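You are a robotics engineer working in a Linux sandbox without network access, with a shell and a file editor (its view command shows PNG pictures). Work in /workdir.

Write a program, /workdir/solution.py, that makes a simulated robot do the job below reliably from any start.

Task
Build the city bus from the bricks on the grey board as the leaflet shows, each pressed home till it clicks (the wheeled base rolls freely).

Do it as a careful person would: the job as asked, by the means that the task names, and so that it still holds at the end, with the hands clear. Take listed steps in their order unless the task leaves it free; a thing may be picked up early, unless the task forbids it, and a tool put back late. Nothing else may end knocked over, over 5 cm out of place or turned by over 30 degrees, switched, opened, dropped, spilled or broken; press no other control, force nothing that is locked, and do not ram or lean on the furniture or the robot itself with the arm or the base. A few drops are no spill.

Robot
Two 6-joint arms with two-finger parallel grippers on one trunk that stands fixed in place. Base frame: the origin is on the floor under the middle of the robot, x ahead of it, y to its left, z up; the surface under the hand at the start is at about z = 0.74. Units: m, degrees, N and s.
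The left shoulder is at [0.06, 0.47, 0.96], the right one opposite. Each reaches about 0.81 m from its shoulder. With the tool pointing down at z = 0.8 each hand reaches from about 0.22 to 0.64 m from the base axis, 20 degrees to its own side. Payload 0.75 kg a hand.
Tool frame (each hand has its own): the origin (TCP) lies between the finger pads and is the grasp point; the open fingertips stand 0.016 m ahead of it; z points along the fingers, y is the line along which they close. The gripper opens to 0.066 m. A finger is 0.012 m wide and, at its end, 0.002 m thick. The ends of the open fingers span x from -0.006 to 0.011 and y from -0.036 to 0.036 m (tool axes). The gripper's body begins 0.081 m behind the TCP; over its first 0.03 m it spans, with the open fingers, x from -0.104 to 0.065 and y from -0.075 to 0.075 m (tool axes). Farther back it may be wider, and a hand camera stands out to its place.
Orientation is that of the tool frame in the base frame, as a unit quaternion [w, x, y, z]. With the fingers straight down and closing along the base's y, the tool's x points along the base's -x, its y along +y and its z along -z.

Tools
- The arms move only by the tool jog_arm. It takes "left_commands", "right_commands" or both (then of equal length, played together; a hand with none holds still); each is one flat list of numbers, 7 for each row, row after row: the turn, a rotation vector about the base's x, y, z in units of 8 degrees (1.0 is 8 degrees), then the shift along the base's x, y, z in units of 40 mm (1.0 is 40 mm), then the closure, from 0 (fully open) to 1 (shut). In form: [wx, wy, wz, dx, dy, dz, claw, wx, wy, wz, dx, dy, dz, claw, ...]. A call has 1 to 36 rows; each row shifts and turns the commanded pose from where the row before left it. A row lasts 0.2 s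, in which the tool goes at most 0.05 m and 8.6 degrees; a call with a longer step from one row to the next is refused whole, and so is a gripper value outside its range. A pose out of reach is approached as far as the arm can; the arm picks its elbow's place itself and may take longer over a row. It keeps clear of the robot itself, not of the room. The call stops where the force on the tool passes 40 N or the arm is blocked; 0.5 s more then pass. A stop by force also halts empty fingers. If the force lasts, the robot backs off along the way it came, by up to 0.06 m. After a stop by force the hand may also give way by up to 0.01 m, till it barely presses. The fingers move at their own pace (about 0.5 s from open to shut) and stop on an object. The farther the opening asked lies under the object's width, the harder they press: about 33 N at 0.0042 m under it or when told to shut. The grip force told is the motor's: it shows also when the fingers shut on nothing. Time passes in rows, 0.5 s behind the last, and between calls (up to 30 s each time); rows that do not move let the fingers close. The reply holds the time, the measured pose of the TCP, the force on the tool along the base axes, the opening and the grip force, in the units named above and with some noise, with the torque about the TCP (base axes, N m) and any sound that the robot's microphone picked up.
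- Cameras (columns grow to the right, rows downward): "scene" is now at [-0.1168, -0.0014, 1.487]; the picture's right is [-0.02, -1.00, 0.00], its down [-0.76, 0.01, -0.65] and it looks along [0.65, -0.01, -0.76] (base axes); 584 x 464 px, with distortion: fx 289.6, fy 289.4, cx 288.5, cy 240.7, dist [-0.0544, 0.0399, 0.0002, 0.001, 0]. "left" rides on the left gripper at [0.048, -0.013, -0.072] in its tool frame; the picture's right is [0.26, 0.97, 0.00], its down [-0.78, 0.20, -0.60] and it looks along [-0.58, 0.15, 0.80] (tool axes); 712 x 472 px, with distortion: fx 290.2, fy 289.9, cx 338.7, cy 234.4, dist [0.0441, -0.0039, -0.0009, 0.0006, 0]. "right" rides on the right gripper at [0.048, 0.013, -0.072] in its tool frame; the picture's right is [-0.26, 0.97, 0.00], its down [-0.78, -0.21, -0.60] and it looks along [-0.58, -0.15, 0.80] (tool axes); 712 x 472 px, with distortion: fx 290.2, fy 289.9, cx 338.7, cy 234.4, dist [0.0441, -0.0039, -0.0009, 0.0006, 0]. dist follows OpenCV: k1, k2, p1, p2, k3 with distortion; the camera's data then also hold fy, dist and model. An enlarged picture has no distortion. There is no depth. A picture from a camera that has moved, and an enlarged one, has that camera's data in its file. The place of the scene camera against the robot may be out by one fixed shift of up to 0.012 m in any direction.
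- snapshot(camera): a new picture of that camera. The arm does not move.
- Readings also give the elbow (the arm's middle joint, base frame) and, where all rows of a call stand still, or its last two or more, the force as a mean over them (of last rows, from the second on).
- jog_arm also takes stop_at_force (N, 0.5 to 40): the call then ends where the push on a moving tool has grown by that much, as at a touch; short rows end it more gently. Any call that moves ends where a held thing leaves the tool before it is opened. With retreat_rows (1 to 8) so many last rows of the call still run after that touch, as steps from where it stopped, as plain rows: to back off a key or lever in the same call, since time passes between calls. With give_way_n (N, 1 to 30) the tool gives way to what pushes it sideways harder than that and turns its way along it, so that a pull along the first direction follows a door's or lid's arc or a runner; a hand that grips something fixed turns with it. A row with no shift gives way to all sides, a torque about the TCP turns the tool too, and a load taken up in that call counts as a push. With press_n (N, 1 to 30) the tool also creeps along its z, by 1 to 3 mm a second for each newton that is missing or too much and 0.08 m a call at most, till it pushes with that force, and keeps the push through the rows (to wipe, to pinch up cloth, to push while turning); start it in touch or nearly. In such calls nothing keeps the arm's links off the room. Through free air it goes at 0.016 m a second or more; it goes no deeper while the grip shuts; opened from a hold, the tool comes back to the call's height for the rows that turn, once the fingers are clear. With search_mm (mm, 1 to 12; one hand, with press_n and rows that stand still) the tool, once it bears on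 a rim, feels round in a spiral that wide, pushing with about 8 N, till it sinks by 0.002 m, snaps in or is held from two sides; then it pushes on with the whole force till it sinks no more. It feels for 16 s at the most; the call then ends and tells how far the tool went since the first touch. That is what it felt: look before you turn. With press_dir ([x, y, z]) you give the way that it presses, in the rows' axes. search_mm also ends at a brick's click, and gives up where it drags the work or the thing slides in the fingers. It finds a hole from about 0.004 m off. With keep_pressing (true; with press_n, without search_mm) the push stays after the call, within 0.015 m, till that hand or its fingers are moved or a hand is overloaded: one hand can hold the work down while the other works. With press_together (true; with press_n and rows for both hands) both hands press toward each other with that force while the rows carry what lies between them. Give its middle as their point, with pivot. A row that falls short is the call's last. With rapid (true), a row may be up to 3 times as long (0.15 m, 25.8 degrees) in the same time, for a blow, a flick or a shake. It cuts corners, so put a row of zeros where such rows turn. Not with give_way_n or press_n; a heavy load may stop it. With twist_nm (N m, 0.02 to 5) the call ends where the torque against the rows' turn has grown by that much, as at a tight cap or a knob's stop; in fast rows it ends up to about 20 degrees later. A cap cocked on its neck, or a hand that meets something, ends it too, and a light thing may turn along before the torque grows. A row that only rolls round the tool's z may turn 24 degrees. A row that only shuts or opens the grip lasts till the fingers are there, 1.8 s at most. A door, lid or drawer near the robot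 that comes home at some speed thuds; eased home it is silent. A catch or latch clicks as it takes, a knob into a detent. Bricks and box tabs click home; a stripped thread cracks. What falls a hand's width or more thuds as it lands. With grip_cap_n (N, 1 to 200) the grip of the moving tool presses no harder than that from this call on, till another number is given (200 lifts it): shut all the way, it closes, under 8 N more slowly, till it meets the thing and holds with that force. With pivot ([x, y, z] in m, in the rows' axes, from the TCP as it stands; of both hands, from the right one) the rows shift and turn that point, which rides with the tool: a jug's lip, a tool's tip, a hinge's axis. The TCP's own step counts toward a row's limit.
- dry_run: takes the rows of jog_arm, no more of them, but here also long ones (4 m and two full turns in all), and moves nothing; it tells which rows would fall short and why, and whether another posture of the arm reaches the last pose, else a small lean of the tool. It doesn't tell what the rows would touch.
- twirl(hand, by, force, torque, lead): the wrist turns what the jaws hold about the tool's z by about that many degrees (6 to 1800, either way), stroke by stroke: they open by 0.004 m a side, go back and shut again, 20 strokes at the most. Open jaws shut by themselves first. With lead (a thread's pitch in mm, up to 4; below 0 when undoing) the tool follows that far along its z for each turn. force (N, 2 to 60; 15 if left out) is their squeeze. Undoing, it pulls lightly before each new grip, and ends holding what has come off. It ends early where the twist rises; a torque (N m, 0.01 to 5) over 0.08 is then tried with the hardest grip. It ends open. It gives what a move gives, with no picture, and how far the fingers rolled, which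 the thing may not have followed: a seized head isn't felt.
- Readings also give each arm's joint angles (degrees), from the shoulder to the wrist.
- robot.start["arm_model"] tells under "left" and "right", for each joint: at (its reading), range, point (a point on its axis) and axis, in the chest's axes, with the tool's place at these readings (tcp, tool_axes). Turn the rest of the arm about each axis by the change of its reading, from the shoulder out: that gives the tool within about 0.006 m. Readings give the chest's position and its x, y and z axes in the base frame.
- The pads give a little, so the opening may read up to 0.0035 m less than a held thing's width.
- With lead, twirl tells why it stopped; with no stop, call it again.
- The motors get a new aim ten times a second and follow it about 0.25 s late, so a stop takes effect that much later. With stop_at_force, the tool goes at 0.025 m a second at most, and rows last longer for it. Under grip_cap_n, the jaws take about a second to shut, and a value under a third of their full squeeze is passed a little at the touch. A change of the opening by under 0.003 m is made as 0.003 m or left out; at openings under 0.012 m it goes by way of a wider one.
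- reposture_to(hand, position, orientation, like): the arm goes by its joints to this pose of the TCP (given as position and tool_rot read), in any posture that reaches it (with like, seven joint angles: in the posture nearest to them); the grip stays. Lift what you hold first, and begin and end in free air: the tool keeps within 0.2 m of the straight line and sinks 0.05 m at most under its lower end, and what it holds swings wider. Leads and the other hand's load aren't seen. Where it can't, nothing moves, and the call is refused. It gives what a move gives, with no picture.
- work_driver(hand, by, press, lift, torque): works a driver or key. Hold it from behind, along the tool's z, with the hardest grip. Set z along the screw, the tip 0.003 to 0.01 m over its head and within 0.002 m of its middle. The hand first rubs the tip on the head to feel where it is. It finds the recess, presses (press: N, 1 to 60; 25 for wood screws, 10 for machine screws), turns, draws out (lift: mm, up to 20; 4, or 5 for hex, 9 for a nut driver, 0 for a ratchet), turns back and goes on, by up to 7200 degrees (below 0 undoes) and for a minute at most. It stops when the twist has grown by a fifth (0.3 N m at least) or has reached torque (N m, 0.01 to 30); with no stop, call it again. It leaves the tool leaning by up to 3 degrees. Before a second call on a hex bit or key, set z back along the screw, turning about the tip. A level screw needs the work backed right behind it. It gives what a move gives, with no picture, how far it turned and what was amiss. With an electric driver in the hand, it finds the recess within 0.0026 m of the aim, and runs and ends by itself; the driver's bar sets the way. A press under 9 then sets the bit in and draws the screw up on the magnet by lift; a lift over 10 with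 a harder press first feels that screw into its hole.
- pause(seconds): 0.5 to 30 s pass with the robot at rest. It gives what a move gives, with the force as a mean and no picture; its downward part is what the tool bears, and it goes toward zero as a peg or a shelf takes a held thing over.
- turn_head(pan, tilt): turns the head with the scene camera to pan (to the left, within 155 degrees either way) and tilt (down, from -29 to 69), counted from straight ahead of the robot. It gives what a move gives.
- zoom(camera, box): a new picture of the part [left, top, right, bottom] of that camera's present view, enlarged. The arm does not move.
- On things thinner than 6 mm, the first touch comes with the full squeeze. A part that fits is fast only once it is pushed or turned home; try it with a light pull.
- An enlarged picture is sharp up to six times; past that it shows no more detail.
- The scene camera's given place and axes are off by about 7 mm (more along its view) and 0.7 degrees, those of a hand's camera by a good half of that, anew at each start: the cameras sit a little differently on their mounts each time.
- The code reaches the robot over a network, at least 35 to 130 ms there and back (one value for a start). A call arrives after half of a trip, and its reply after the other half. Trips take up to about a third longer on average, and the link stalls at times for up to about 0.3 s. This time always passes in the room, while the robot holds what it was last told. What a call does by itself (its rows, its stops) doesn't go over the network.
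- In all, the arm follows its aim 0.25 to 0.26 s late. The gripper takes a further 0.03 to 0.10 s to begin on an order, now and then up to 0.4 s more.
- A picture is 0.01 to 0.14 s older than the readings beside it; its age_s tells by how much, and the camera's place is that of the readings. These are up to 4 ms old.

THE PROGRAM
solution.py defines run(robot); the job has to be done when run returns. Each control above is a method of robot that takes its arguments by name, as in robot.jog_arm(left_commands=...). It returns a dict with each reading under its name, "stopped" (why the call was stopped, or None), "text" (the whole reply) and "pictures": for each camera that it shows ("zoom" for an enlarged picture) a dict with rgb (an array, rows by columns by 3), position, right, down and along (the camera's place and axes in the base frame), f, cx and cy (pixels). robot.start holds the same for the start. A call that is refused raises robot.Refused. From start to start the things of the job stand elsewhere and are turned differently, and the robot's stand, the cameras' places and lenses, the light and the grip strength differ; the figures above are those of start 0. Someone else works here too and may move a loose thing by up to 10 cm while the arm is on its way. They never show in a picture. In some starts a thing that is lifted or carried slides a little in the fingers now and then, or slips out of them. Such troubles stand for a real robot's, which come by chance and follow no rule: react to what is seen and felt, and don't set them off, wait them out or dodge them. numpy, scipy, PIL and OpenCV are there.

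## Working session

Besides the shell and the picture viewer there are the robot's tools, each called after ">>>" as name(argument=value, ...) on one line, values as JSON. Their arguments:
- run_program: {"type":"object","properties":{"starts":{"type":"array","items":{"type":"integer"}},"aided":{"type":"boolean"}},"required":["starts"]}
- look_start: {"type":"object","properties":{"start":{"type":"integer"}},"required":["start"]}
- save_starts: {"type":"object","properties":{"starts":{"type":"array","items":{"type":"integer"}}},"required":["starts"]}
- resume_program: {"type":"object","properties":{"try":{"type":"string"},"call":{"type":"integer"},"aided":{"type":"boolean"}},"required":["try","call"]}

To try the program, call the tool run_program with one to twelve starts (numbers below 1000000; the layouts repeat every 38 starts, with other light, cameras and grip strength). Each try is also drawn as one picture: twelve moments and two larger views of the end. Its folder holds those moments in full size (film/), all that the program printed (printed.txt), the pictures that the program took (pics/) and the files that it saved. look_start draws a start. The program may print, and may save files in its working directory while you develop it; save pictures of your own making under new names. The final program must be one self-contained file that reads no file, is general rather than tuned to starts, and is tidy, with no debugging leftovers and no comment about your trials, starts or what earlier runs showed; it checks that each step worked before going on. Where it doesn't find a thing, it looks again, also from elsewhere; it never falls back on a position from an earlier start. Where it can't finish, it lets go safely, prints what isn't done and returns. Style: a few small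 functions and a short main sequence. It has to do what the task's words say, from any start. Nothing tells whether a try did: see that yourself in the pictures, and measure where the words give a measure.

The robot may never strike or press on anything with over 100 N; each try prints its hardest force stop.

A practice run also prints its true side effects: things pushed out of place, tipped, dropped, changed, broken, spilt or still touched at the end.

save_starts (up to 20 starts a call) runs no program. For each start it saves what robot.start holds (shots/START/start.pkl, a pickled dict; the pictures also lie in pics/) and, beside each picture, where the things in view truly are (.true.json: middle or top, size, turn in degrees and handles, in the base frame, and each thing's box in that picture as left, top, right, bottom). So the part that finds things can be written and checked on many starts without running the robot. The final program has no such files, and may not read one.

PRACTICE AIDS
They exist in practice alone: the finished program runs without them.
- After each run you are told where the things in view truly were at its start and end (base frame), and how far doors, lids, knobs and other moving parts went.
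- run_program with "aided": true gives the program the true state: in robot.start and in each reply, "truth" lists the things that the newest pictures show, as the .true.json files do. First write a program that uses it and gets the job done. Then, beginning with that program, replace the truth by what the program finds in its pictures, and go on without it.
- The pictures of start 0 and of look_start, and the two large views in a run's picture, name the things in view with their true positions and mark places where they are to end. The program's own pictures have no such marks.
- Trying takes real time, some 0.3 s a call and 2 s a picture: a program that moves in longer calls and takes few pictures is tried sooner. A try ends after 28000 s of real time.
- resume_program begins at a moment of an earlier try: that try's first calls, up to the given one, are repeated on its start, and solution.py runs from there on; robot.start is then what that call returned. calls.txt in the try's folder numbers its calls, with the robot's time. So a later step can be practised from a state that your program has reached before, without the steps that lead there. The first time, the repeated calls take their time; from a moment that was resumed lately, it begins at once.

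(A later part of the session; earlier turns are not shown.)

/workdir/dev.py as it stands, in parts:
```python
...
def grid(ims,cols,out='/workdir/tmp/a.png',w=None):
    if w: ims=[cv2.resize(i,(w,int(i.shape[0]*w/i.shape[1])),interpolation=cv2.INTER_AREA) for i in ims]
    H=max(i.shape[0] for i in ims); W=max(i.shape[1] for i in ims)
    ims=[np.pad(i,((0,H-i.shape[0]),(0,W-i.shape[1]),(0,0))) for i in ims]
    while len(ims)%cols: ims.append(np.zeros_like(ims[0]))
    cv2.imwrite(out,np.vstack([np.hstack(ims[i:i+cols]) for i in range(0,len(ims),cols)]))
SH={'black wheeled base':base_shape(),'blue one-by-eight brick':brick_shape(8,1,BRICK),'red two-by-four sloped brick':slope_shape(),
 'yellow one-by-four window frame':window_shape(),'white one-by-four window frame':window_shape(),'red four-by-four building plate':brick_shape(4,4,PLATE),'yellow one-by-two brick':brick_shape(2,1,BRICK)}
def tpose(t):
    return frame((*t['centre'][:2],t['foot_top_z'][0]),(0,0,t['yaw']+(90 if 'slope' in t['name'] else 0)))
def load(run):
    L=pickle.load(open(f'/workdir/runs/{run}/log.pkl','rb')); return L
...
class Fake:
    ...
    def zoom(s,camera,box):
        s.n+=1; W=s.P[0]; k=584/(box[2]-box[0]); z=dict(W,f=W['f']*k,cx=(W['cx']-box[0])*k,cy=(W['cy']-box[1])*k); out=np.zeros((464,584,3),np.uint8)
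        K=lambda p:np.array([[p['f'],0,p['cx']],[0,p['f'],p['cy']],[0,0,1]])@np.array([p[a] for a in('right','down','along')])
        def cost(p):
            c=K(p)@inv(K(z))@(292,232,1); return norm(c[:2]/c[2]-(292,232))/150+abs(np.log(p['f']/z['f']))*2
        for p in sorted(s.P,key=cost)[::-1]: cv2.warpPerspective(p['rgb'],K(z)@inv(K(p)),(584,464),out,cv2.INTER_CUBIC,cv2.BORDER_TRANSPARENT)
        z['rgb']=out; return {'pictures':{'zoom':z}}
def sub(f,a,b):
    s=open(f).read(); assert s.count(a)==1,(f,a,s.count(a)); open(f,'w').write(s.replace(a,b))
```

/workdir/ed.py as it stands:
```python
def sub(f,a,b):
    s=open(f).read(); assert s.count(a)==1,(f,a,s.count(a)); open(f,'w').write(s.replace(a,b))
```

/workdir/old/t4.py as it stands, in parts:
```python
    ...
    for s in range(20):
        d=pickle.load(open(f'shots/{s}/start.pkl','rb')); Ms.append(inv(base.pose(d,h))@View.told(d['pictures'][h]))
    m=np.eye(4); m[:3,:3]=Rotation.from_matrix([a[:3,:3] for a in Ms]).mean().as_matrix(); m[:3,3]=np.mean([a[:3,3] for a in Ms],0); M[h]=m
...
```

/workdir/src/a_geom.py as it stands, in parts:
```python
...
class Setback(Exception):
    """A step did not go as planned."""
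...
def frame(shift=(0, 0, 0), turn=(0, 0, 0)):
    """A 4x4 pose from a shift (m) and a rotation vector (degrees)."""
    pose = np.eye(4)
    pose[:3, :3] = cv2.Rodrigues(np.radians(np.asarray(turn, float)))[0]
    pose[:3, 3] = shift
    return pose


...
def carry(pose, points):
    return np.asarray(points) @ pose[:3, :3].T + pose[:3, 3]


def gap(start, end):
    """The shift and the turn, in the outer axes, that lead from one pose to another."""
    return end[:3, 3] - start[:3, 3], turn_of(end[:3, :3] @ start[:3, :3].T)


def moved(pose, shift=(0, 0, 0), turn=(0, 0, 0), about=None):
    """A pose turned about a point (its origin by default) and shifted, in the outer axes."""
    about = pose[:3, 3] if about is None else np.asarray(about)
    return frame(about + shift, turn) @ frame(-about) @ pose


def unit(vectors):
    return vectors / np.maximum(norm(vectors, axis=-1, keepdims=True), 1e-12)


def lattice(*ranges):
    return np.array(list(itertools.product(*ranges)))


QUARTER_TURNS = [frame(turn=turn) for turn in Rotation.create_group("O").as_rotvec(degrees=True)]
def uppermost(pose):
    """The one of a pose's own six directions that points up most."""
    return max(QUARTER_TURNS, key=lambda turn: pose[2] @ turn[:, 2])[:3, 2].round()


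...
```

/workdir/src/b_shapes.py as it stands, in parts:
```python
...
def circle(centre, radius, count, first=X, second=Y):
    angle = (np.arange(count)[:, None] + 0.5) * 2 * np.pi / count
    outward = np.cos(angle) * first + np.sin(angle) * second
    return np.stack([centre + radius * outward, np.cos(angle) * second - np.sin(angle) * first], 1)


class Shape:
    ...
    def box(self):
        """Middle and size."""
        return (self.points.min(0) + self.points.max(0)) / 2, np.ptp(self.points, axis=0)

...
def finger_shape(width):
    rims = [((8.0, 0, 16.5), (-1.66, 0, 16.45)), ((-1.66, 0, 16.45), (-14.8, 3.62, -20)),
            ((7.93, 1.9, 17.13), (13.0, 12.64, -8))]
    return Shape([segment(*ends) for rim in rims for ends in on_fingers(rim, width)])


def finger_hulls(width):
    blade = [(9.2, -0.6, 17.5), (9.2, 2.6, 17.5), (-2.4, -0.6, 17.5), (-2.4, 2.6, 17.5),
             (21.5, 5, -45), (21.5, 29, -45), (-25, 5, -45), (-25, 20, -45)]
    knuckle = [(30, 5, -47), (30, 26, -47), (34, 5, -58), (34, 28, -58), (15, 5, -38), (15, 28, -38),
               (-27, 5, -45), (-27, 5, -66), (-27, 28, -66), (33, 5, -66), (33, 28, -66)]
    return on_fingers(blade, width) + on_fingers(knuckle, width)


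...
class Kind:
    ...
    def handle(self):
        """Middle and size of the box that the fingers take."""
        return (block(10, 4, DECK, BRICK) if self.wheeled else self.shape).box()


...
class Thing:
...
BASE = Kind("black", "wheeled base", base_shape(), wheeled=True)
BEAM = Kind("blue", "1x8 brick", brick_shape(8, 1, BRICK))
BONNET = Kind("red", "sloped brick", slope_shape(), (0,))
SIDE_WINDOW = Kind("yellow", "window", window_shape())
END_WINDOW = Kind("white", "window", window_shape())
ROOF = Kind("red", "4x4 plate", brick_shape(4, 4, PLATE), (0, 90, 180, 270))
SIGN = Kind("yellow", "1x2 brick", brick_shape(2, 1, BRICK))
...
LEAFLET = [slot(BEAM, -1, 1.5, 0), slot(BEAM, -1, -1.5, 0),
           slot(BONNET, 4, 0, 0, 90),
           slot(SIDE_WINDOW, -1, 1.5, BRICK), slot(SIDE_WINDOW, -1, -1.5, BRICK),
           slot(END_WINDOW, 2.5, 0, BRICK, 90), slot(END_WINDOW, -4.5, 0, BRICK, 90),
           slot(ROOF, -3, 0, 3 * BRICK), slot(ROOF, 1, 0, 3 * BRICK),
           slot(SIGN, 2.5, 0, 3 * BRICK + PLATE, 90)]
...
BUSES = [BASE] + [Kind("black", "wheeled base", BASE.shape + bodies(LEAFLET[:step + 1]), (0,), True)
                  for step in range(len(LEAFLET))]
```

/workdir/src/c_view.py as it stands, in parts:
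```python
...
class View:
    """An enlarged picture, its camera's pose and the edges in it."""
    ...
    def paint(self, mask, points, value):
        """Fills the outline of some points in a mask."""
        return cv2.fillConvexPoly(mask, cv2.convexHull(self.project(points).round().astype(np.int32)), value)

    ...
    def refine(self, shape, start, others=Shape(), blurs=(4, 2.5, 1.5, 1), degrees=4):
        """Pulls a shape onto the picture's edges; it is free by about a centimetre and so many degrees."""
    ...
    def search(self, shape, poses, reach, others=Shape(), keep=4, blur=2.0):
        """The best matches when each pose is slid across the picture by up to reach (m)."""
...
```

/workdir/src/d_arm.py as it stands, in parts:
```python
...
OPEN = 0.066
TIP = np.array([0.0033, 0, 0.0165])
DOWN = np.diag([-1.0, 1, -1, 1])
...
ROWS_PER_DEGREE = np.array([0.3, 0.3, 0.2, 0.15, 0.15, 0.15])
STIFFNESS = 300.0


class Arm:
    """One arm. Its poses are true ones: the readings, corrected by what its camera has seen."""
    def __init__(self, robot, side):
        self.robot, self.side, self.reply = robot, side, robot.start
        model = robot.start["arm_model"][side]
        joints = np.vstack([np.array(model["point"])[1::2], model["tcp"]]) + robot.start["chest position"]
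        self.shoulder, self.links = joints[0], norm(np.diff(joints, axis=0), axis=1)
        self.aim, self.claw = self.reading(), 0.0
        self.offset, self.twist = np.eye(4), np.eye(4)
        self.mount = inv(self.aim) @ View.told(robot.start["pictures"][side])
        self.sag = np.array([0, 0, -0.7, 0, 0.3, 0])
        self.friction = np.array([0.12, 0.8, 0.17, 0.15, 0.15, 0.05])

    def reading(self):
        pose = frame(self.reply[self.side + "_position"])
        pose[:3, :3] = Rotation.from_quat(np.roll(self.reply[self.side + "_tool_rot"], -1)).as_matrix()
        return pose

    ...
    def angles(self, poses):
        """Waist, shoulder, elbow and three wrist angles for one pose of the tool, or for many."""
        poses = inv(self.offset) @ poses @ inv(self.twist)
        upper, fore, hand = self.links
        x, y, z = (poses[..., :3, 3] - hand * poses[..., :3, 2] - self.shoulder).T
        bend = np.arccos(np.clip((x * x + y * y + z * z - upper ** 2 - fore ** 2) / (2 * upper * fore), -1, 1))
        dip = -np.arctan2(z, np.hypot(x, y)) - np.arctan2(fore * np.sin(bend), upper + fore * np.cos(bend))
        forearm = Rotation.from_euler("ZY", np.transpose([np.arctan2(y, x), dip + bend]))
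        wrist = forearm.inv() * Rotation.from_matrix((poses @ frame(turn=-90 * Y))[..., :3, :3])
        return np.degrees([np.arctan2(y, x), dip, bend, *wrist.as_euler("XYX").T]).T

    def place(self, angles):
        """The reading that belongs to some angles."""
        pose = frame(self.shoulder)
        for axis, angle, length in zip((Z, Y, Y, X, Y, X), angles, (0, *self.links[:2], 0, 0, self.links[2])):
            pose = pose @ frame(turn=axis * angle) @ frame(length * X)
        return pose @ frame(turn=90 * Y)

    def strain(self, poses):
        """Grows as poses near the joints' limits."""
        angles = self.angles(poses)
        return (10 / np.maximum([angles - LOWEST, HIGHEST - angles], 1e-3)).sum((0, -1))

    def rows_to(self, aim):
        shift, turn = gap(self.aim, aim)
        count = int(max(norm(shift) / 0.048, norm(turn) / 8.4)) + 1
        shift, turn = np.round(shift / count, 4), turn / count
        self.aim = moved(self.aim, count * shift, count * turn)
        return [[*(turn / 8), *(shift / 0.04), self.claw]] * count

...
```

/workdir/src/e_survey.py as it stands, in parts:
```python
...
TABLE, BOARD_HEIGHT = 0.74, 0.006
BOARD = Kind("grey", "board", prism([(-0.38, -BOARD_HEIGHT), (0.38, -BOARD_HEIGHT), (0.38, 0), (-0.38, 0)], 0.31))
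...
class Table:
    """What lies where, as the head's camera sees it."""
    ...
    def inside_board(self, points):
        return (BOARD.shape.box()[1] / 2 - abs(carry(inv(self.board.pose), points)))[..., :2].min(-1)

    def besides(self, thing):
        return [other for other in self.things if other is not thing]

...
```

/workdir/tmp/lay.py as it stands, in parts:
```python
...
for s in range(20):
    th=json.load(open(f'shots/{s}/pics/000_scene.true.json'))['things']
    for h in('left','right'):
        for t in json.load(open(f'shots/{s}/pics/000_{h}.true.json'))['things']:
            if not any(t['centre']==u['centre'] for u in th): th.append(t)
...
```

```bash
cd /workdir; python - <<'EOF'
s=open('src/d_arm.py').read()
i=s.index('    def rows_to'); 
s=s[:i]+'''    def between(self, start, end, parts):
        """Readings on the way from some angles to others: the tool goes straight and turns as the joints do."""
        poses = np.array([self.place(start + part * (end - start)) for part in parts])
        poses[:, :3, 3] = np.outer(1 - parts, self.place(start)[:3, 3]) + np.outer(parts, self.place(end)[:3, 3])
        return poses

    def rows_to(self, aim):
        shift, turn = gap(self.aim, aim)
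        count = int(max(norm(shift) / 0.048, norm(turn) / 8.4)) + 1
        shift, turn = np.round(shift / count, 4), turn / count
        self.aim = moved(self.aim, count * shift, count * turn)
        return [[*(turn / 8), *(shift / 0.04), self.claw]] * count

    def play(self, aims):
        rows = [row for aim in [*aims, aims[-1]] for row in self.rows_to(aim)]
        for first in range(0, len(rows), 36):
            self.reply = self.robot.jog_arm(**{self.side + "_commands": np.ravel(rows[first:first + 36]).tolist()})
            self.clicked |= "click" in str(self.reply.get("heard"))
            if self.reply["stopped"]:
                self.aim = self.reading()
                raise Setback(f"the {self.side} arm was stopped: {self.reply['stopped']}")

    def go(self, *poses, learn=True):
        """Moves through poses, leading each joint by its sag and friction, which it learns in free air."""
        aims, goal = [], self.angles(self.pose())
        for pose in poses:
            start, goal = goal, self.angles(pose)
            way = np.clip((goal - start) / 0.06, -1, 1)
            lead, count = self.sag + way * self.friction, int(norm((goal - start) * ROWS_PER_DEGREE)) + 3
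            aims += list(self.between(start + lead, goal + lead, np.sin(np.arange(1, count + 1) * np.pi / 2 / count) ** 2))
        self.play(aims)
        if learn:
            short = np.clip(goal - self.angles(self.pose()), -1, 1) * (abs(way) == 1)
            lesson = short - 0.6 * np.clip(short, -0.2, 0.2)
            self.sag += 0.75 * lesson
            self.friction = np.maximum(self.friction + 0.2 * lesson * way, 0)

    def come(self, pose, height=0.012, learn=True):
        """Comes down to a pose out of a slight lean, so that every joint arrives from a known side."""
        outward = unit((pose[:3, 3] - self.shoulder) * (1, 1, 0))
        self.go(moved(pose, height * Z, 0.9 * (Z - outward) + 0.4 * np.cross(Z, outward)), pose, learn=learn)

    def push(self, force):
        """Bears straight down where the tool stands; no force lets the joints go slack."""
        angles = self.angles(self.pose())
        levers = [self.place(angles)[2, 3] - self.place(angles + step)[2, 3] for step in np.eye(6)] / np.radians(1)
        lead = np.degrees(force * levers / STIFFNESS) + self.friction * np.clip(force * levers, -1, 1)
        self.play([self.place(angles + self.sag + lead)])

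    def grip(self, width):
        self.claw = 1 - width / OPEN
        self.play([self.aim])

    def park(self):
        """Settles out of the head's view; this also gives the commanded pose a known value."""
        self.aim = self.home
        self.reply = self.robot.reposture_to(
            hand=self.side, position=self.home[:3, 3].tolist(), orientation=[0, 0, 1, 0],
            like=self.reply[self.side + "_joint angles"])

    def anchor(self, true):
        """Takes the tool to be truly at this pose."""
        self.offset = frame(gap(self.reading(), true)[0])
        self.twist = inv(self.offset @ self.reading()) @ true

    def held(self):
        return [Thing(piece.kind, self.pose() @ piece.pose) for piece in [self.load] if piece]

    def look(self):
        height, width = self.robot.start["pictures"][self.side]["rgb"].shape[:2]
        view = View(self.robot.zoom(camera=self.side, box=[0, 0, width, height]), self.pose() @ self.mount)
        for hull in finger_hulls(self.width()):
            view.paint(view.covered, carry(self.pose(), hull), 1)
        return view

    def calibrate(self):
        """Finds how the camera sits on the hand, from where it sees the open fingers."""
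        view = View(self.robot.zoom(camera=self.side, box=[160, 80, 540, 332]), self.mount)
        fingers = finger_shape(self.width())
        trials = view.search(fingers, [frame(depth * Z) for depth in np.arange(-0.012, 0.013, 0.001)], 0.014)
        best = max(view.refine(fingers, trial, degrees=0.3) for trial in trials)
        self.mount = inv(best.pose) @ self.mount
        return best


'''
s=s.replace('''        self.aim, self.claw = self.reading(), 0.0
        self.offset, self.twist = np.eye(4), np.eye(4)
''','''        self.home = frame(self.shoulder + (0.29, 0, 0.04)) @ DOWN
        self.aim, self.claw, self.load, self.clicked = self.reading(), 0.0, None, False
        self.offset, self.twist, self.doubt = np.eye(4), np.eye(4), UNSURE
''').replace('STIFFNESS = 300.0\n','STIFFNESS = 300.0\nSURE, UNSURE = 0.022, 0.05\n')
open('src/d_arm.py','w').write(s)
EOF
cat > src/f_plan.py <<'EOF'
# ---------------------------------------------------------------- planning

HOPELESS = 80


@dataclass
class Grip:
    """The tool's pose in a piece's frame, the width that it takes, and how awkward that is."""
    pose: np.ndarray
    width: float
    bother: float

    def opening(self):
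        return min(OPEN, self.width + 0.014)


@dataclass(order=True)
class Move:
    """An arm takes a piece to a place on the board or, with none given, to its place on the bus."""
    cost: float
    arm: Arm = field(compare=False)
    piece: Thing = field(compare=False)
    grip: Grip = field(compare=False)
    place: np.ndarray = field(compare=False, default=None)


def facing(up):
    """The four quarter turns that bring z to a direction."""
    return [turn for turn in QUARTER_TURNS if turn[:3, 2] @ up > 0.5]


def grips(kind, up):
    """The ways to take a piece that lies with a given side up."""
    middle, size = kind.handle()
    for turn in facing(up):
        length, width, height = abs(size @ turn[:3, :3])
        for tilt, shift in lattice(range(-50, 51, 10), (-0.2, 0, 0.2) if length > 0.06 else [0]):
            depth = min(0.017, height - 0.0018 - 0.0001 * abs(tilt))
            tips = frame(middle) @ turn @ frame((shift * length, 0, height / 2 - depth), tilt * Y)
            if width < OPEN:
                yield Grip(tips @ DOWN @ frame(-TIP), width, abs(tilt) / 20 + abs(shift) * 5)


def next_up(kind, up):
    """The side that a piece should have up after one more quarter turn towards standing upright."""
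    if kind.handle()[1][0] > OPEN:
        return Z if up[2] > 0 or up[0] else X
    return -Y if up[2] < 0 else Z


def onward_grips(kind, up):
    """The grips with which a piece can be tipped to its next side or, standing upright, pressed home."""
    if up[2] > 0:
        width = kind.handle()[1][0 if kind is BONNET else 1]
        return [grip for grip in grips(kind, up) if grip.bother == 0 and np.isclose(grip.width, width)]
    return [grip for grip in grips(kind, up) if grip.pose[:3, 2] @ next_up(kind, up) < -0.6]


def standoff(tools):
    """Where the hand stands to look before it takes a piece."""
    return frame(0.035 * Z) @ tools @ frame(-0.05 * Z)


def hand_points(width):
    """Points over the fingers, and just under the gripper's body and camera."""
    blades = [np.linspace(hull[:4], hull[4:], 7).reshape(-1, 3) for hull in finger_hulls(width + 0.001)[:2]]
    body = lattice(np.linspace(-0.104, 0.065, 6), np.linspace(-0.075, 0.075, 5), [-0.078])
    return np.vstack([*blades, body, lattice([0.065], (-0.03, 0, 0.03), [-0.06])])


def box_points(kind):
    middle, size = kind.shape.box()
    return middle + size * lattice(np.linspace(-0.5, 0.5, 7), (-0.5, 0, 0.5), (-0.5, 0.5))


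def box_of(thing, margin=0.0):
    middle, size = thing.kind.shape.box()
    return thing.pose @ frame(middle), size / 2 + margin


def obstacles(table, piece=None):
    """Boxes round the other things, the board, the table and the leaflet's side of it."""
    around = [(frame((0, 0, TABLE - 1)), 1), (table.board.pose @ frame(1.275 * X), 1), box_of(table.board)]
    return around + [box_of(thing, 0.012 if thing.kind.wheeled else 0.004) for thing in table.besides(piece)]


def clearances(poses, points, boxes):
    """For each box and each pose, how near to the box the points come that ride with the pose."""
    points = np.c_[points, np.ones(len(points))].T.astype(np.float32)
    return np.array([(abs((inv(box) @ poses)[:, :3].astype(np.float32) @ points) - np.reshape(half, (-1, 1)))
                     .max(1).min(1) for box, half in boxes]).reshape(len(boxes), len(poses))


def crowding(distances, scale):
    return 6 * np.exp(-np.maximum(distances / scale, -9)).sum(0)


def effort(arm, grip, poses, boxes):
    """How hard it is for an arm to hold a piece with a grip, for each of some poses of the piece."""
    tools = poses @ grip.pose
    cost = grip.bother + arm.strain(tools) + arm.strain(standoff(tools))
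    within = cost < HOPELESS
    cost[within] += crowding(clearances(tools[within], hand_points(grip.opening()), boxes), 0.003)
    return cost


def seating_strains(arm, buses, step, tool):
    """For each way round that a piece can sit, the strain of holding it there on buses at some poses."""
    tools = [buses @ step.pose @ frame(turn=turn * Z) @ tool for turn in step.kind.turns]
    closing = [(step.pose @ frame(turn=turn * Z) @ tool)[:3, 1] for turn in step.kind.turns]
    cameras = [carry(step.pose @ frame(turn=turn * Z) @ tool, arm.mount[:3, 3]) for turn in step.kind.turns]
    return np.array([arm.strain(at) + arm.strain(frame(0.05 * Z) @ at) + 10 * norm(camera[:2])
                     + HOPELESS * (step.kind is ROOF) * abs(across[0]).round()
                     for at, across, camera in zip(tools, closing, cameras)])


def cramping(table, piece, poses):
    """How near a piece at some poses would come to the other things and to the board's edge."""
    boxes = [box_of(thing) for thing in table.besides(piece)]
    corners = (poses[:, :3, :3] @ box_points(piece.kind).T + poses[:, :3, 3:]).transpose(2, 0, 1)
    return (crowding(clearances(poses, box_points(piece.kind), boxes) - 0.015, 0.01)
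            + crowding(table.inside_board(corners).min(0, keepdims=True) - 0.012, 0.006))


def places(table, kind, up):
    """Poses all over the board for a piece with a given side up."""
    middle, size = kind.shape.box()
    spots = lattice(np.arange(-0.12, 0.13, 0.02), np.arange(-0.33, 0.34, 0.03), [size @ abs(up) / 2])
    turns = [frame(turn=yaw * Z) @ inv(facing(up)[0]) @ frame(-middle) for yaw in range(0, 360, 15)]
    return (np.array([table.board.pose @ frame(spot) for spot in spots])[:, None] @ turns).reshape(-1, 4, 4)


def site_costs(arms, table, bus, poses):
    """How badly some poses suit the bus: it should stand across the builder's reach, clear of where both reach."""
    builder = arms[0]
    cost = np.mean([seating_strains(builder, poses, step, onward_grips(step.kind, Z)[0].pose).min(0)
                    for step in LEAFLET if step.kind is not BONNET], axis=0)
    outward = unit((poses[:, :3, 3] - builder.shoulder) * (1, 1, 0))
    between = (table.board.pose[0, 3] - 0.11, (arms[0].shoulder[1] + arms[1].shoulder[1]) / 2)
    cost += 25 * (outward * poses[:, :3, 0]).sum(1) ** 2 + 1500 * (norm(poses[:, :2, 3] - builder.shoulder[:2], axis=1) - 0.48) ** 2
    return cost + cramping(table, bus, poses) + crowding(norm(poses[None, :, :2, 3] - between, axis=2) - 0.15, 0.025)


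def best_carry(arms, table, piece, choice, poses, costs):
    """The cheapest way to bring a piece, with one of some grips, to one of some poses."""
    boxes, good = obstacles(table, piece), costs < costs.min() + 25
    picks = sorted(Move(effort(arm, grip, piece.pose[None], boxes + [box_of(piece)])[0], arm, piece, grip)
                   for arm in arms for grip in choice)[:40]
    for move in picks:
        totals = move.cost + costs[good] + effort(move.arm, move.grip, poses[good], boxes)
        move.cost, move.place = totals.min(), poses[good][totals.argmin()]
    return min(picks)


def detour(arms, table, piece, up, choice):
    """The best way to set a piece down with a given side up where it can be taken further."""
    poses = places(table, piece.kind, up)
    costs = cramping(table, piece, poses)
    poses, costs = poses[costs < 15], costs[costs < 15]
    costs += np.min([effort(arm, grip, poses, obstacles(table, piece))
                     for arm in (arms[:1] if up[2] > 0 else arms) for grip in onward_grips(piece.kind, up)], axis=0)
    return best_carry(arms, table, piece, choice, poses, costs)


def moves_for(arms, table, piece):
    """The ways to get on with a piece: onto the bus, tipped over, or to a handier place."""
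    up, step = uppermost(piece.pose), LEAFLET[table.steps]
    if up[2] > 0:
        boxes = obstacles(table, piece) + [box_of(piece)]
        moves = [Move(effort(arms[0], grip, piece.pose[None], boxes)[0]
                      + seating_strains(arms[0], table.bus().pose[None], step, grip.pose).min(), arms[0], piece, grip)
                 for grip in onward_grips(piece.kind, up)]
    else:
        moves = [detour(arms, table, piece, next_up(piece.kind, up), onward_grips(piece.kind, up))]
    shifted = detour(arms, table, piece, up, list(grips(piece.kind, up)))
    shifted.cost += 20 * (up[2] <= 0)
    return moves + [shifted]


def next_move(arms, table):
    """The move to make now: the bus to a good site, else a piece for the leaflet's next step."""
    bus, kind = table.bus(), LEAFLET[table.steps].kind
    sites = places(table, bus.kind, Z)
    costs = site_costs(arms, table, bus, sites)
    if site_costs(arms, table, bus, bus.pose[None])[0] > costs.min() + (HOPELESS if table.steps else 8):
        return best_carry(arms, table, bus, list(grips(bus.kind, Z)), sites, 3 * costs)
    pieces = [thing for thing in table.things if thing.kind is kind]
    if not pieces:
        raise Setback(f"{kind} is not in sight")
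    return min(moves_for(arms, table, min(pieces, key=lambda piece: norm(piece.middle() - arms[0].shoulder))))


EOF
python - <<'EOF'
from ed import sub
sub('src/e_survey.py','''    def besides(self''','''    def bus(self):
        for thing in self.things:
            if thing.kind.wheeled:
                return thing
        raise Setback(f"{BASE} is not in sight")

    def besides(self''')
EOF
cat > tmp/t10.py <<'EOF'
exec(open('dev.py').read())
K={'black wheeled base':BASE,'blue one-by-eight brick':BEAM,'red two-by-four sloped brick':BONNET,'yellow one-by-four window frame':SIDE_WINDOW,'white one-by-four window frame':END_WINDOW,'red four-by-four building plate':ROOF,'yellow one-by-two brick':SIGN}
class R: pass
ims=[]
for s in map(int,sys.argv[2:]):
    th=json.load(open(f'shots/{s}/pics/000_scene.true.json'))['things']
    for h in('left','right'):
        for t in json.load(open(f'shots/{s}/pics/000_{h}.true.json'))['things']:
            if not any(t['centre']==u['centre'] for u in th): th.append(t)
    R.start=pickle.load(open(f'shots/{s}/start.pkl','rb')); arms=[Arm(R,h) for h in('right','left')]
    T=Table.__new__(Table); T.steps=0; T.things=[]
    for t in th:
        if t['name'] in K:
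            k=K[t['name']]; P=tpose(t)
            if t['tilt']>45: P=frame(t['centre'],t['yaw']*Z)@frame(turn=90*X)@frame(-k.shape.box()[0])
            elif t['tilt']>2: P[2,3]=.746
            T.things.append(Thing(k,P))
        if 'board' in t['name']: T.board=Thing(BOARD,frame((*t['centre'][:2],.746),(t['yaw']%180-90)*Z))
    im=np.full((300,640,3),255,np.uint8); px=lambda p:(int(320-p[1]*560),int(300-(p[0]-0.2)*560))
    def show(t,fill=True,col=None):
        h=cv2.convexHull(np.int32([px(p) for p in t.body().points])); col=col or {'bla':(0,0,0),'blu':(255,0,0),'red':(0,0,255),'yel':(0,200,255),'whi':(200,100,200),'gre':(220,220,220)}[t.kind.colour[:3]]
        cv2.fillConvexPoly(im,h,col) if fill else cv2.polylines(im,[h],True,col,2)
    for t in [T.board]+T.things: show(t,col=(130,130,130) if t.kind is BASE else None)
    for y in(-.47,.47):
        for r in (.48,.595): cv2.circle(im,px((.06,y)),int(r*560),(0,150,0),1)
    out=[]; t0=time.time()
    for i in range(24):
        if T.steps==10: break
        m=next_move(arms,T); tilt=np.degrees(np.arccos(min(1,-(m.piece.pose@m.grip.pose)[2,2])))
        out.append('%s%s%s%s:%d'%(m.arm.side[0].upper(),m.piece.kind.colour[:3],'' if m.place is None else '>','t%d'%round(tilt) if tilt>1 else '',m.cost))
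        if m.place is None: T.things.remove(m.piece); T.steps+=1; T.bus().kind=BUSES[T.steps]
        else: m.piece.pose=m.place; show(m.piece,False)
    print(s,'%ds'%(time.time()-t0),' '.join(out),flush=True); cv2.putText(im,str(s),(5,20),0,.6,(0,0,0),1); ims.append(im)
grid(ims,3,sys.argv[1])
EOF
export OMP_NUM_THREADS=1 OPENBLAS_NUM_THREADS=1; python -m cProfile -s cumtime tmp/t10.py tmp/a.png 6 | head -40
```

```text
6 22s Rbla>t30:614 Rblu:9 Lblu>t10:18 Rblu:9 Rred:12 Ryel>t40:23 Ryel:8 Lyel>t20:14 Ryel:8 Lwhi>t10:13 Rwhi:8 Lwhi>t30:17 Rwhi:9 Rred>t20:32 Rred:16 Lred>t40:34 Rred:16 Lyel>t10:19 Ryel:9
         5532216 function calls (5517595 primitive calls) in 23.490 seconds

   Ordered by: cumulative time

   ncalls  tottime  percall  cumtime  percall filename:lineno(function)
    389/1    0.005    0.000   23.496   23.496 {built-in method builtins.exec}
        1    0.001    0.001   23.496   23.496 t10.py:1(<module>)
       19    0.001    0.000   22.970    1.209 f_plan.py:180(next_move)
    10328    0.243    0.000   15.779    0.002 d_arm.py:57(strain)
    10328   13.103    0.001   15.280    0.001 d_arm.py:39(angles)
       38    0.019    0.000   13.842    0.364 f_plan.py:133(site_costs)
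      384    0.409    0.001   11.961    0.031 f_plan.py:107(seating_strains)
       18    0.002    0.000    8.845    0.491 f_plan.py:165(moves_for)
       19    0.009    0.000    8.627    0.454 f_plan.py:155(detour)
     4214    0.077    0.000    7.400    0.002 f_plan.py:98(effort)
       20    0.032    0.002    6.766    0.338 f_plan.py:144(best_carry)
     4271    1.535    0.000    3.135    0.001 f_plan.py:87(clearances)
       92    0.003    0.000    2.653    0.029 {built-in method builtins.sorted}
     3372    0.008    0.000    2.647    0.001 f_plan.py:147(<genexpr>)
   166995    2.304    0.000    2.304    0.000 {method 'reduce' of 'numpy.ufunc' objects}
       57    0.094    0.002    1.565    0.027 f_plan.py:117(cramping)
      380    0.013    0.000    1.220    0.003 f_plan.py:51(onward_grips)
       56    0.002    0.000    1.207    0.022 __init__.py:1(<module>)
    35555    0.308    0.000    1.166    0.000 f_plan.py:32(grips)
   149694    0.296    0.000    1.151    0.000 a_geom.py:22(frame)
    10330    0.843    0.000    0.874    0.000 _linalg.py:2380(det)
    43488    0.018    0.000    0.833    0.000 {method 'max' of 'numpy.ndarray' objects}
    43520    0.011    0.000    0.815    0.000 _methods.py:41(_amax)
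    44762    0.018    0.000    0.798    0.000 {method 'min' of 'numpy.ndarray' objects}
    44794    0.011    0.000    0.780    0.000 _methods.py:45(_amin)
     5491    0.018    0.000    0.652    0.000 b_shapes.py:42(box)
       57    0.055    0.001    0.627    0.011 e_survey.py:53(inside_board)
    11674    0.385    0.000    0.593    0.000 numeric.py:2373(isclose)
    59832    0.263    0.000    0.581    0.000 _linalg.py:557(inv)
     4215    0.015    0.000    0.535    0.000 f_plan.py:76(box_of)
   149694    0.534    0.000    0.534    0.000 {Rodrigues}
     4214    0.035    0.000    0.474    0.000 f_plan.py:64(hand_points)
    469/5    0.002    0.000    0.437    0.087 <frozen importlib._bootstrap>:1349(_find_and_load)
    468/5    0.001    0.000    0.437    0.087 <frozen importlib._bootstrap>:1304(_find_and_load_unlocked)
```

```bash
cd /workdir; python - <<'EOF'
from ed import sub
sub('src/d_arm.py','''        forearm = Rotation.from_euler("ZY", np.transpose([np.arctan2(y, x), dip + bend]))
        wrist = forearm.inv() * Rotation.from_matrix((poses @ frame(turn=-90 * Y))[..., :3, :3])
        return np.degrees([np.arctan2(y, x), dip, bend, *wrist.as_euler("XYX").T]).T
''','''        waist, slope = np.arctan2(y, x), dip + bend
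        along = np.array([np.cos(slope) * np.cos(waist), np.cos(slope) * np.sin(waist), -np.sin(slope)])
        aside = np.array([-np.sin(waist), np.cos(waist), 0 * waist])
        back, across, ahead = poses[..., :3, :3].T
        return np.degrees([waist, dip, bend,
                           np.arctan2(sum(aside * ahead), sum(np.cross(aside, along, axis=0) * ahead)),
                           np.arccos(sum(along * ahead).clip(-1, 1)),
                           np.arctan2(sum(along * across), -sum(along * back))]).T
''')
sub('src/f_plan.py','''def obstacles(table''','''def own_box(piece):
    middle, size = piece.kind.handle()
    return piece.pose @ frame(middle), size / 2


def obstacles(table''')
sub('src/f_plan.py','boxes + [box_of(piece)]','boxes + [own_box(piece)]')
sub('src/f_plan.py','obstacles(table, piece) + [box_of(piece)]','obstacles(table, piece) + [own_box(piece)]')
exec(open('dev.py').read())
class R: start=pickle.load(open('shots/0/start.pkl','rb'))
a=Arm(R,'right')
for q in ([30,-60,70,40,60,150],[-30,-40,50,-70,100,-100]): print(a.angles(a.place(q)), a.angles(np.array([a.place(q)]*2))[1])
EOF
export OMP_NUM_THREADS=1 OPENBLAS_NUM_THREADS=1; (python tmp/t10.py tmp/a.png 0 1 2 3 4 5 6 7 8 9 10 11 > tmp/o1.txt 2>&1 & python tmp/t10.py tmp/c.png 12 13 14 15 16 17 18 19 > tmp/o2.txt 2>&1; wait); cat tmp/o1.txt tmp/o2.txt
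```

```text
[ 30. -60.  70.  40.  60. 150.] [ 30. -60.  70.  40.  60. 150.]
[ -30.  -40.   50.  -70.  100. -100.] [ -30.  -40.   50.  -70.  100. -100.]
0 10s Rbla>:34 Rblu:8 Lblu>:15 Rblu:9 Rred>t20:18 Rred:12 Ryel:7 Lyel>:11 Ryel:8 Lwhi>:11 Rwhi:8 Lwhi>:11 Rwhi:8 Rred:15 Lred>t10:32 Rred:16 Lyel>:15 Ryel:9
1 9s Rblu:9 Lblu>:16 Rblu:9 Rred:12 Ryel:7 Lyel>:13 Ryel:8 Lwhi>:12 Rwhi:8 Lwhi>:12 Rwhi:8 Rred>t30:31 Rred:15 Lred>t20:33 Rred:16 Lyel>:16 Ryel:9
2 8s Rbla>:71 Rblu:10 Lblu>:16 Rblu:10 Rred:19 Ryel:9 Lyel>t10:13 Ryel:8 Lwhi>:12 Rwhi:10 Lwhi>t10:13 Rwhi:9 Rred:16 Lred>t20:36 Rred:21 Lyel>:16 Ryel:11
3 10s Rbla>:29 Rblu:9 Lblu>:15 Rblu:9 Rred:12 Ryel:7 Lyel>t20:13 Ryel:7 Lwhi>:12 Rwhi:8 Lwhi>t20:14 Rwhi:8 Rred>t20:31 Rred:15 Lred>t20:29 Rred:16 Lyel>:16 Ryel:9
4 9s Rbla>:36 Rblu:8 Lblu>:16 Rblu:9 Rred:12 Ryel:7 Lyel>t10:13 Ryel:8 Lwhi>t10:13 Rwhi:8 Lwhi>t10:13 Rwhi:8 Rred>t20:31 Rred:16 Lred>t20:31 Rred:16 Lyel>:16 Ryel:9
5 10s Rbla>:30 Rblu:8 Lblu>t10:19 Rblu:8 Rred:12 Ryel:7 Lyel>t10:12 Ryel:8 Lwhi>:12 Rwhi:8 Lwhi>t10:12 Rwhi:8 Rred>t30:31 Rred:15 Lred>t20:33 Rred:16 Lyel>:16 Ryel:9
6 9s Rbla>t30:60 Rblu:9 Lblu>t10:18 Rblu:9 Rred:12 Ryel>t40:23 Ryel:8 Lyel>t20:14 Ryel:8 Lwhi>t10:13 Rwhi:8 Lwhi>t30:17 Rwhi:9 Rred>t20:32 Rred:16 Lred>t40:34 Rred:16 Lyel>t10:19 Ryel:9
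7 9s Rbla>:40 Rblu:8 Lblu>:16 Rblu:10 Rred:12 Ryel:7 Lyel>:12 Ryel:8 Lwhi>:12 Rwhi:8 Lwhi>t10:12 Rwhi:8 Rred>t30:30 Rred:16 Lred>t10:32 Rred:17 Lyel>:16 Ryel:10
8 11s Rbla>:23 Rblu:8 Lblu>:16 Rblu:9 Rred:11 Ryel:7 Lyel>t10:12 Ryel:7 Lwhi>:11 Rwhi:8 Lwhi>:11 Rwhi:8 Rred:11 Lred>t20:30 Rred:16 Lyel>t10:17 Ryel:8
9 11s Rbla>:33 Rblu:8 Lblu>:15 Rblu:9 Rred>:13 Rred:12 Ryel:7 Lyel>t10:12 Ryel:8 Lwhi>:11 Rwhi:8 Lwhi>:11 Rwhi:8 Rred:16 Lred>:32 Rred:16 Lyel>:15 Ryel:9
10 13s Rbla>t20:74 Rblu:8 Lblu>t10:20 Rblu:12 Rred:19 Ryel:7 Lyel>t20:14 Ryel>:11 Ryel>:9 Ryel>:9 Ryel>:9 Ryel>:9 Ryel>:9 Ryel>:9 Ryel>:9 Ryel>:9 Ryel>:9 Ryel>:9 Ryel>:9 Ryel>:9 Ryel>:9 Ryel>:9 Ryel>:9 Ryel>:9
11 15s Rbla>:61 Rblu:8 Lblu>:16 Rblu:10 Rred>:13 Rred>:13 Rred>:13 Rred>:13 Rred>:13 Rred>:13 Rred>:13 Rred>:13 Rred>:13 Rred>:13 Rred>:13 Rred>:13 Rred>:13 Rred>:13 Rred>:13 Rred>:13 Rred>:13 Rred>:13 Rred>:13 Rred>:13
12 12s Rbla>:33 Rblu:9 Lblu>t40:25 Lblu>t40:17 Rblu:8 Rred:12 Ryel:7 Lyel>t20:13 Ryel:7 Lwhi>t10:12 Rwhi:8 Lwhi>t10:12 Rwhi:8 Rred>t20:31 Rred:15 Lred>t20:32 Rred:16 Lyel>:16 Ryel:9
13 10s Rbla>:23 Rblu:9 Lblu>t10:17 Rblu:8 Rred:12 Ryel:7 Lyel>t10:12 Ryel:7 Lwhi>:11 Rwhi:8 Lwhi>:11 Rwhi:8 Rred:11 Lred>t10:31 Rred:16 Lyel>:14 Ryel:9
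14 8s Rbla>:31 Rblu:8 Lblu>:16 Rblu:9 Rred:12 Ryel:7 Lyel>t20:14 Ryel:8 Lwhi>:12 Rwhi:8 Lwhi>:12 Rwhi:8 Rred:15 Lred>t20:33 Rred:16 Lyel>:16 Ryel:9
15 10s Rbla>:30 Rblu:16 Lblu>:14 Rblu:9 Rred:11 Ryel:7 Lyel>:11 Ryel:8 Lwhi>t10:12 Rwhi:7 Lwhi>:11 Rwhi:8 Rred>t20:32 Rred:15 Lred>:31 Rred:17 Lyel>:14 Ryel:9
16 9s Rbla>:24 Rblu:8 Lblu>:16 Rblu:9 Rred:11 Ryel:7 Lyel>t10:13 Ryel:8 Lwhi>t10:14 Rwhi:8 Lwhi>t20:13 Rwhi:8 Rred:13 Lred>t20:32 Rred:16 Lyel>:16 Ryel:9
17 9s Rbla>t30:148 Rblu:9 Lblu>t10:18 Rblu:9 Rred>t10:20 Rred:13 Ryel:8 Lyel>t10:14 Ryel:8 Lwhi>t10:13 Rwhi:9 Lwhi>t10:14 Rwhi:9 Rred>t50:10028 Rred:17 Lred>t40:33 Rred:17 Lyel>t10:18 Ryel:10
18 12s Rbla>:73 Rblu:8 Lblu>t10:27 Rblu:18 Rred>t10:31 Rred:14 Ryel:7 Lyel>t30:21 Ryel:10 Lwhi>t10:16 Rwhi:10 Lwhi>t30:21 Rwhi:10 Rred>t20:31 Rred:16 Rred:40006 Lyel>:48 Lyel>:46 Lyel>:46 Lyel>:46 Lyel>:46 Lyel>:46 Lyel>:46 Lyel>:46
19 10s Rbla>:41 Rblu:8 Lblu>:14 Rblu:9 Rred:11 Ryel:7 Lyel>:11 Ryel:7 Lwhi>:11 Rwhi:7 Lwhi>:11 Rwhi:8 Rred>t40:32 Rred:16 Lred>:31 Rred:16 Lyel>t40:23 Ryel:8
```

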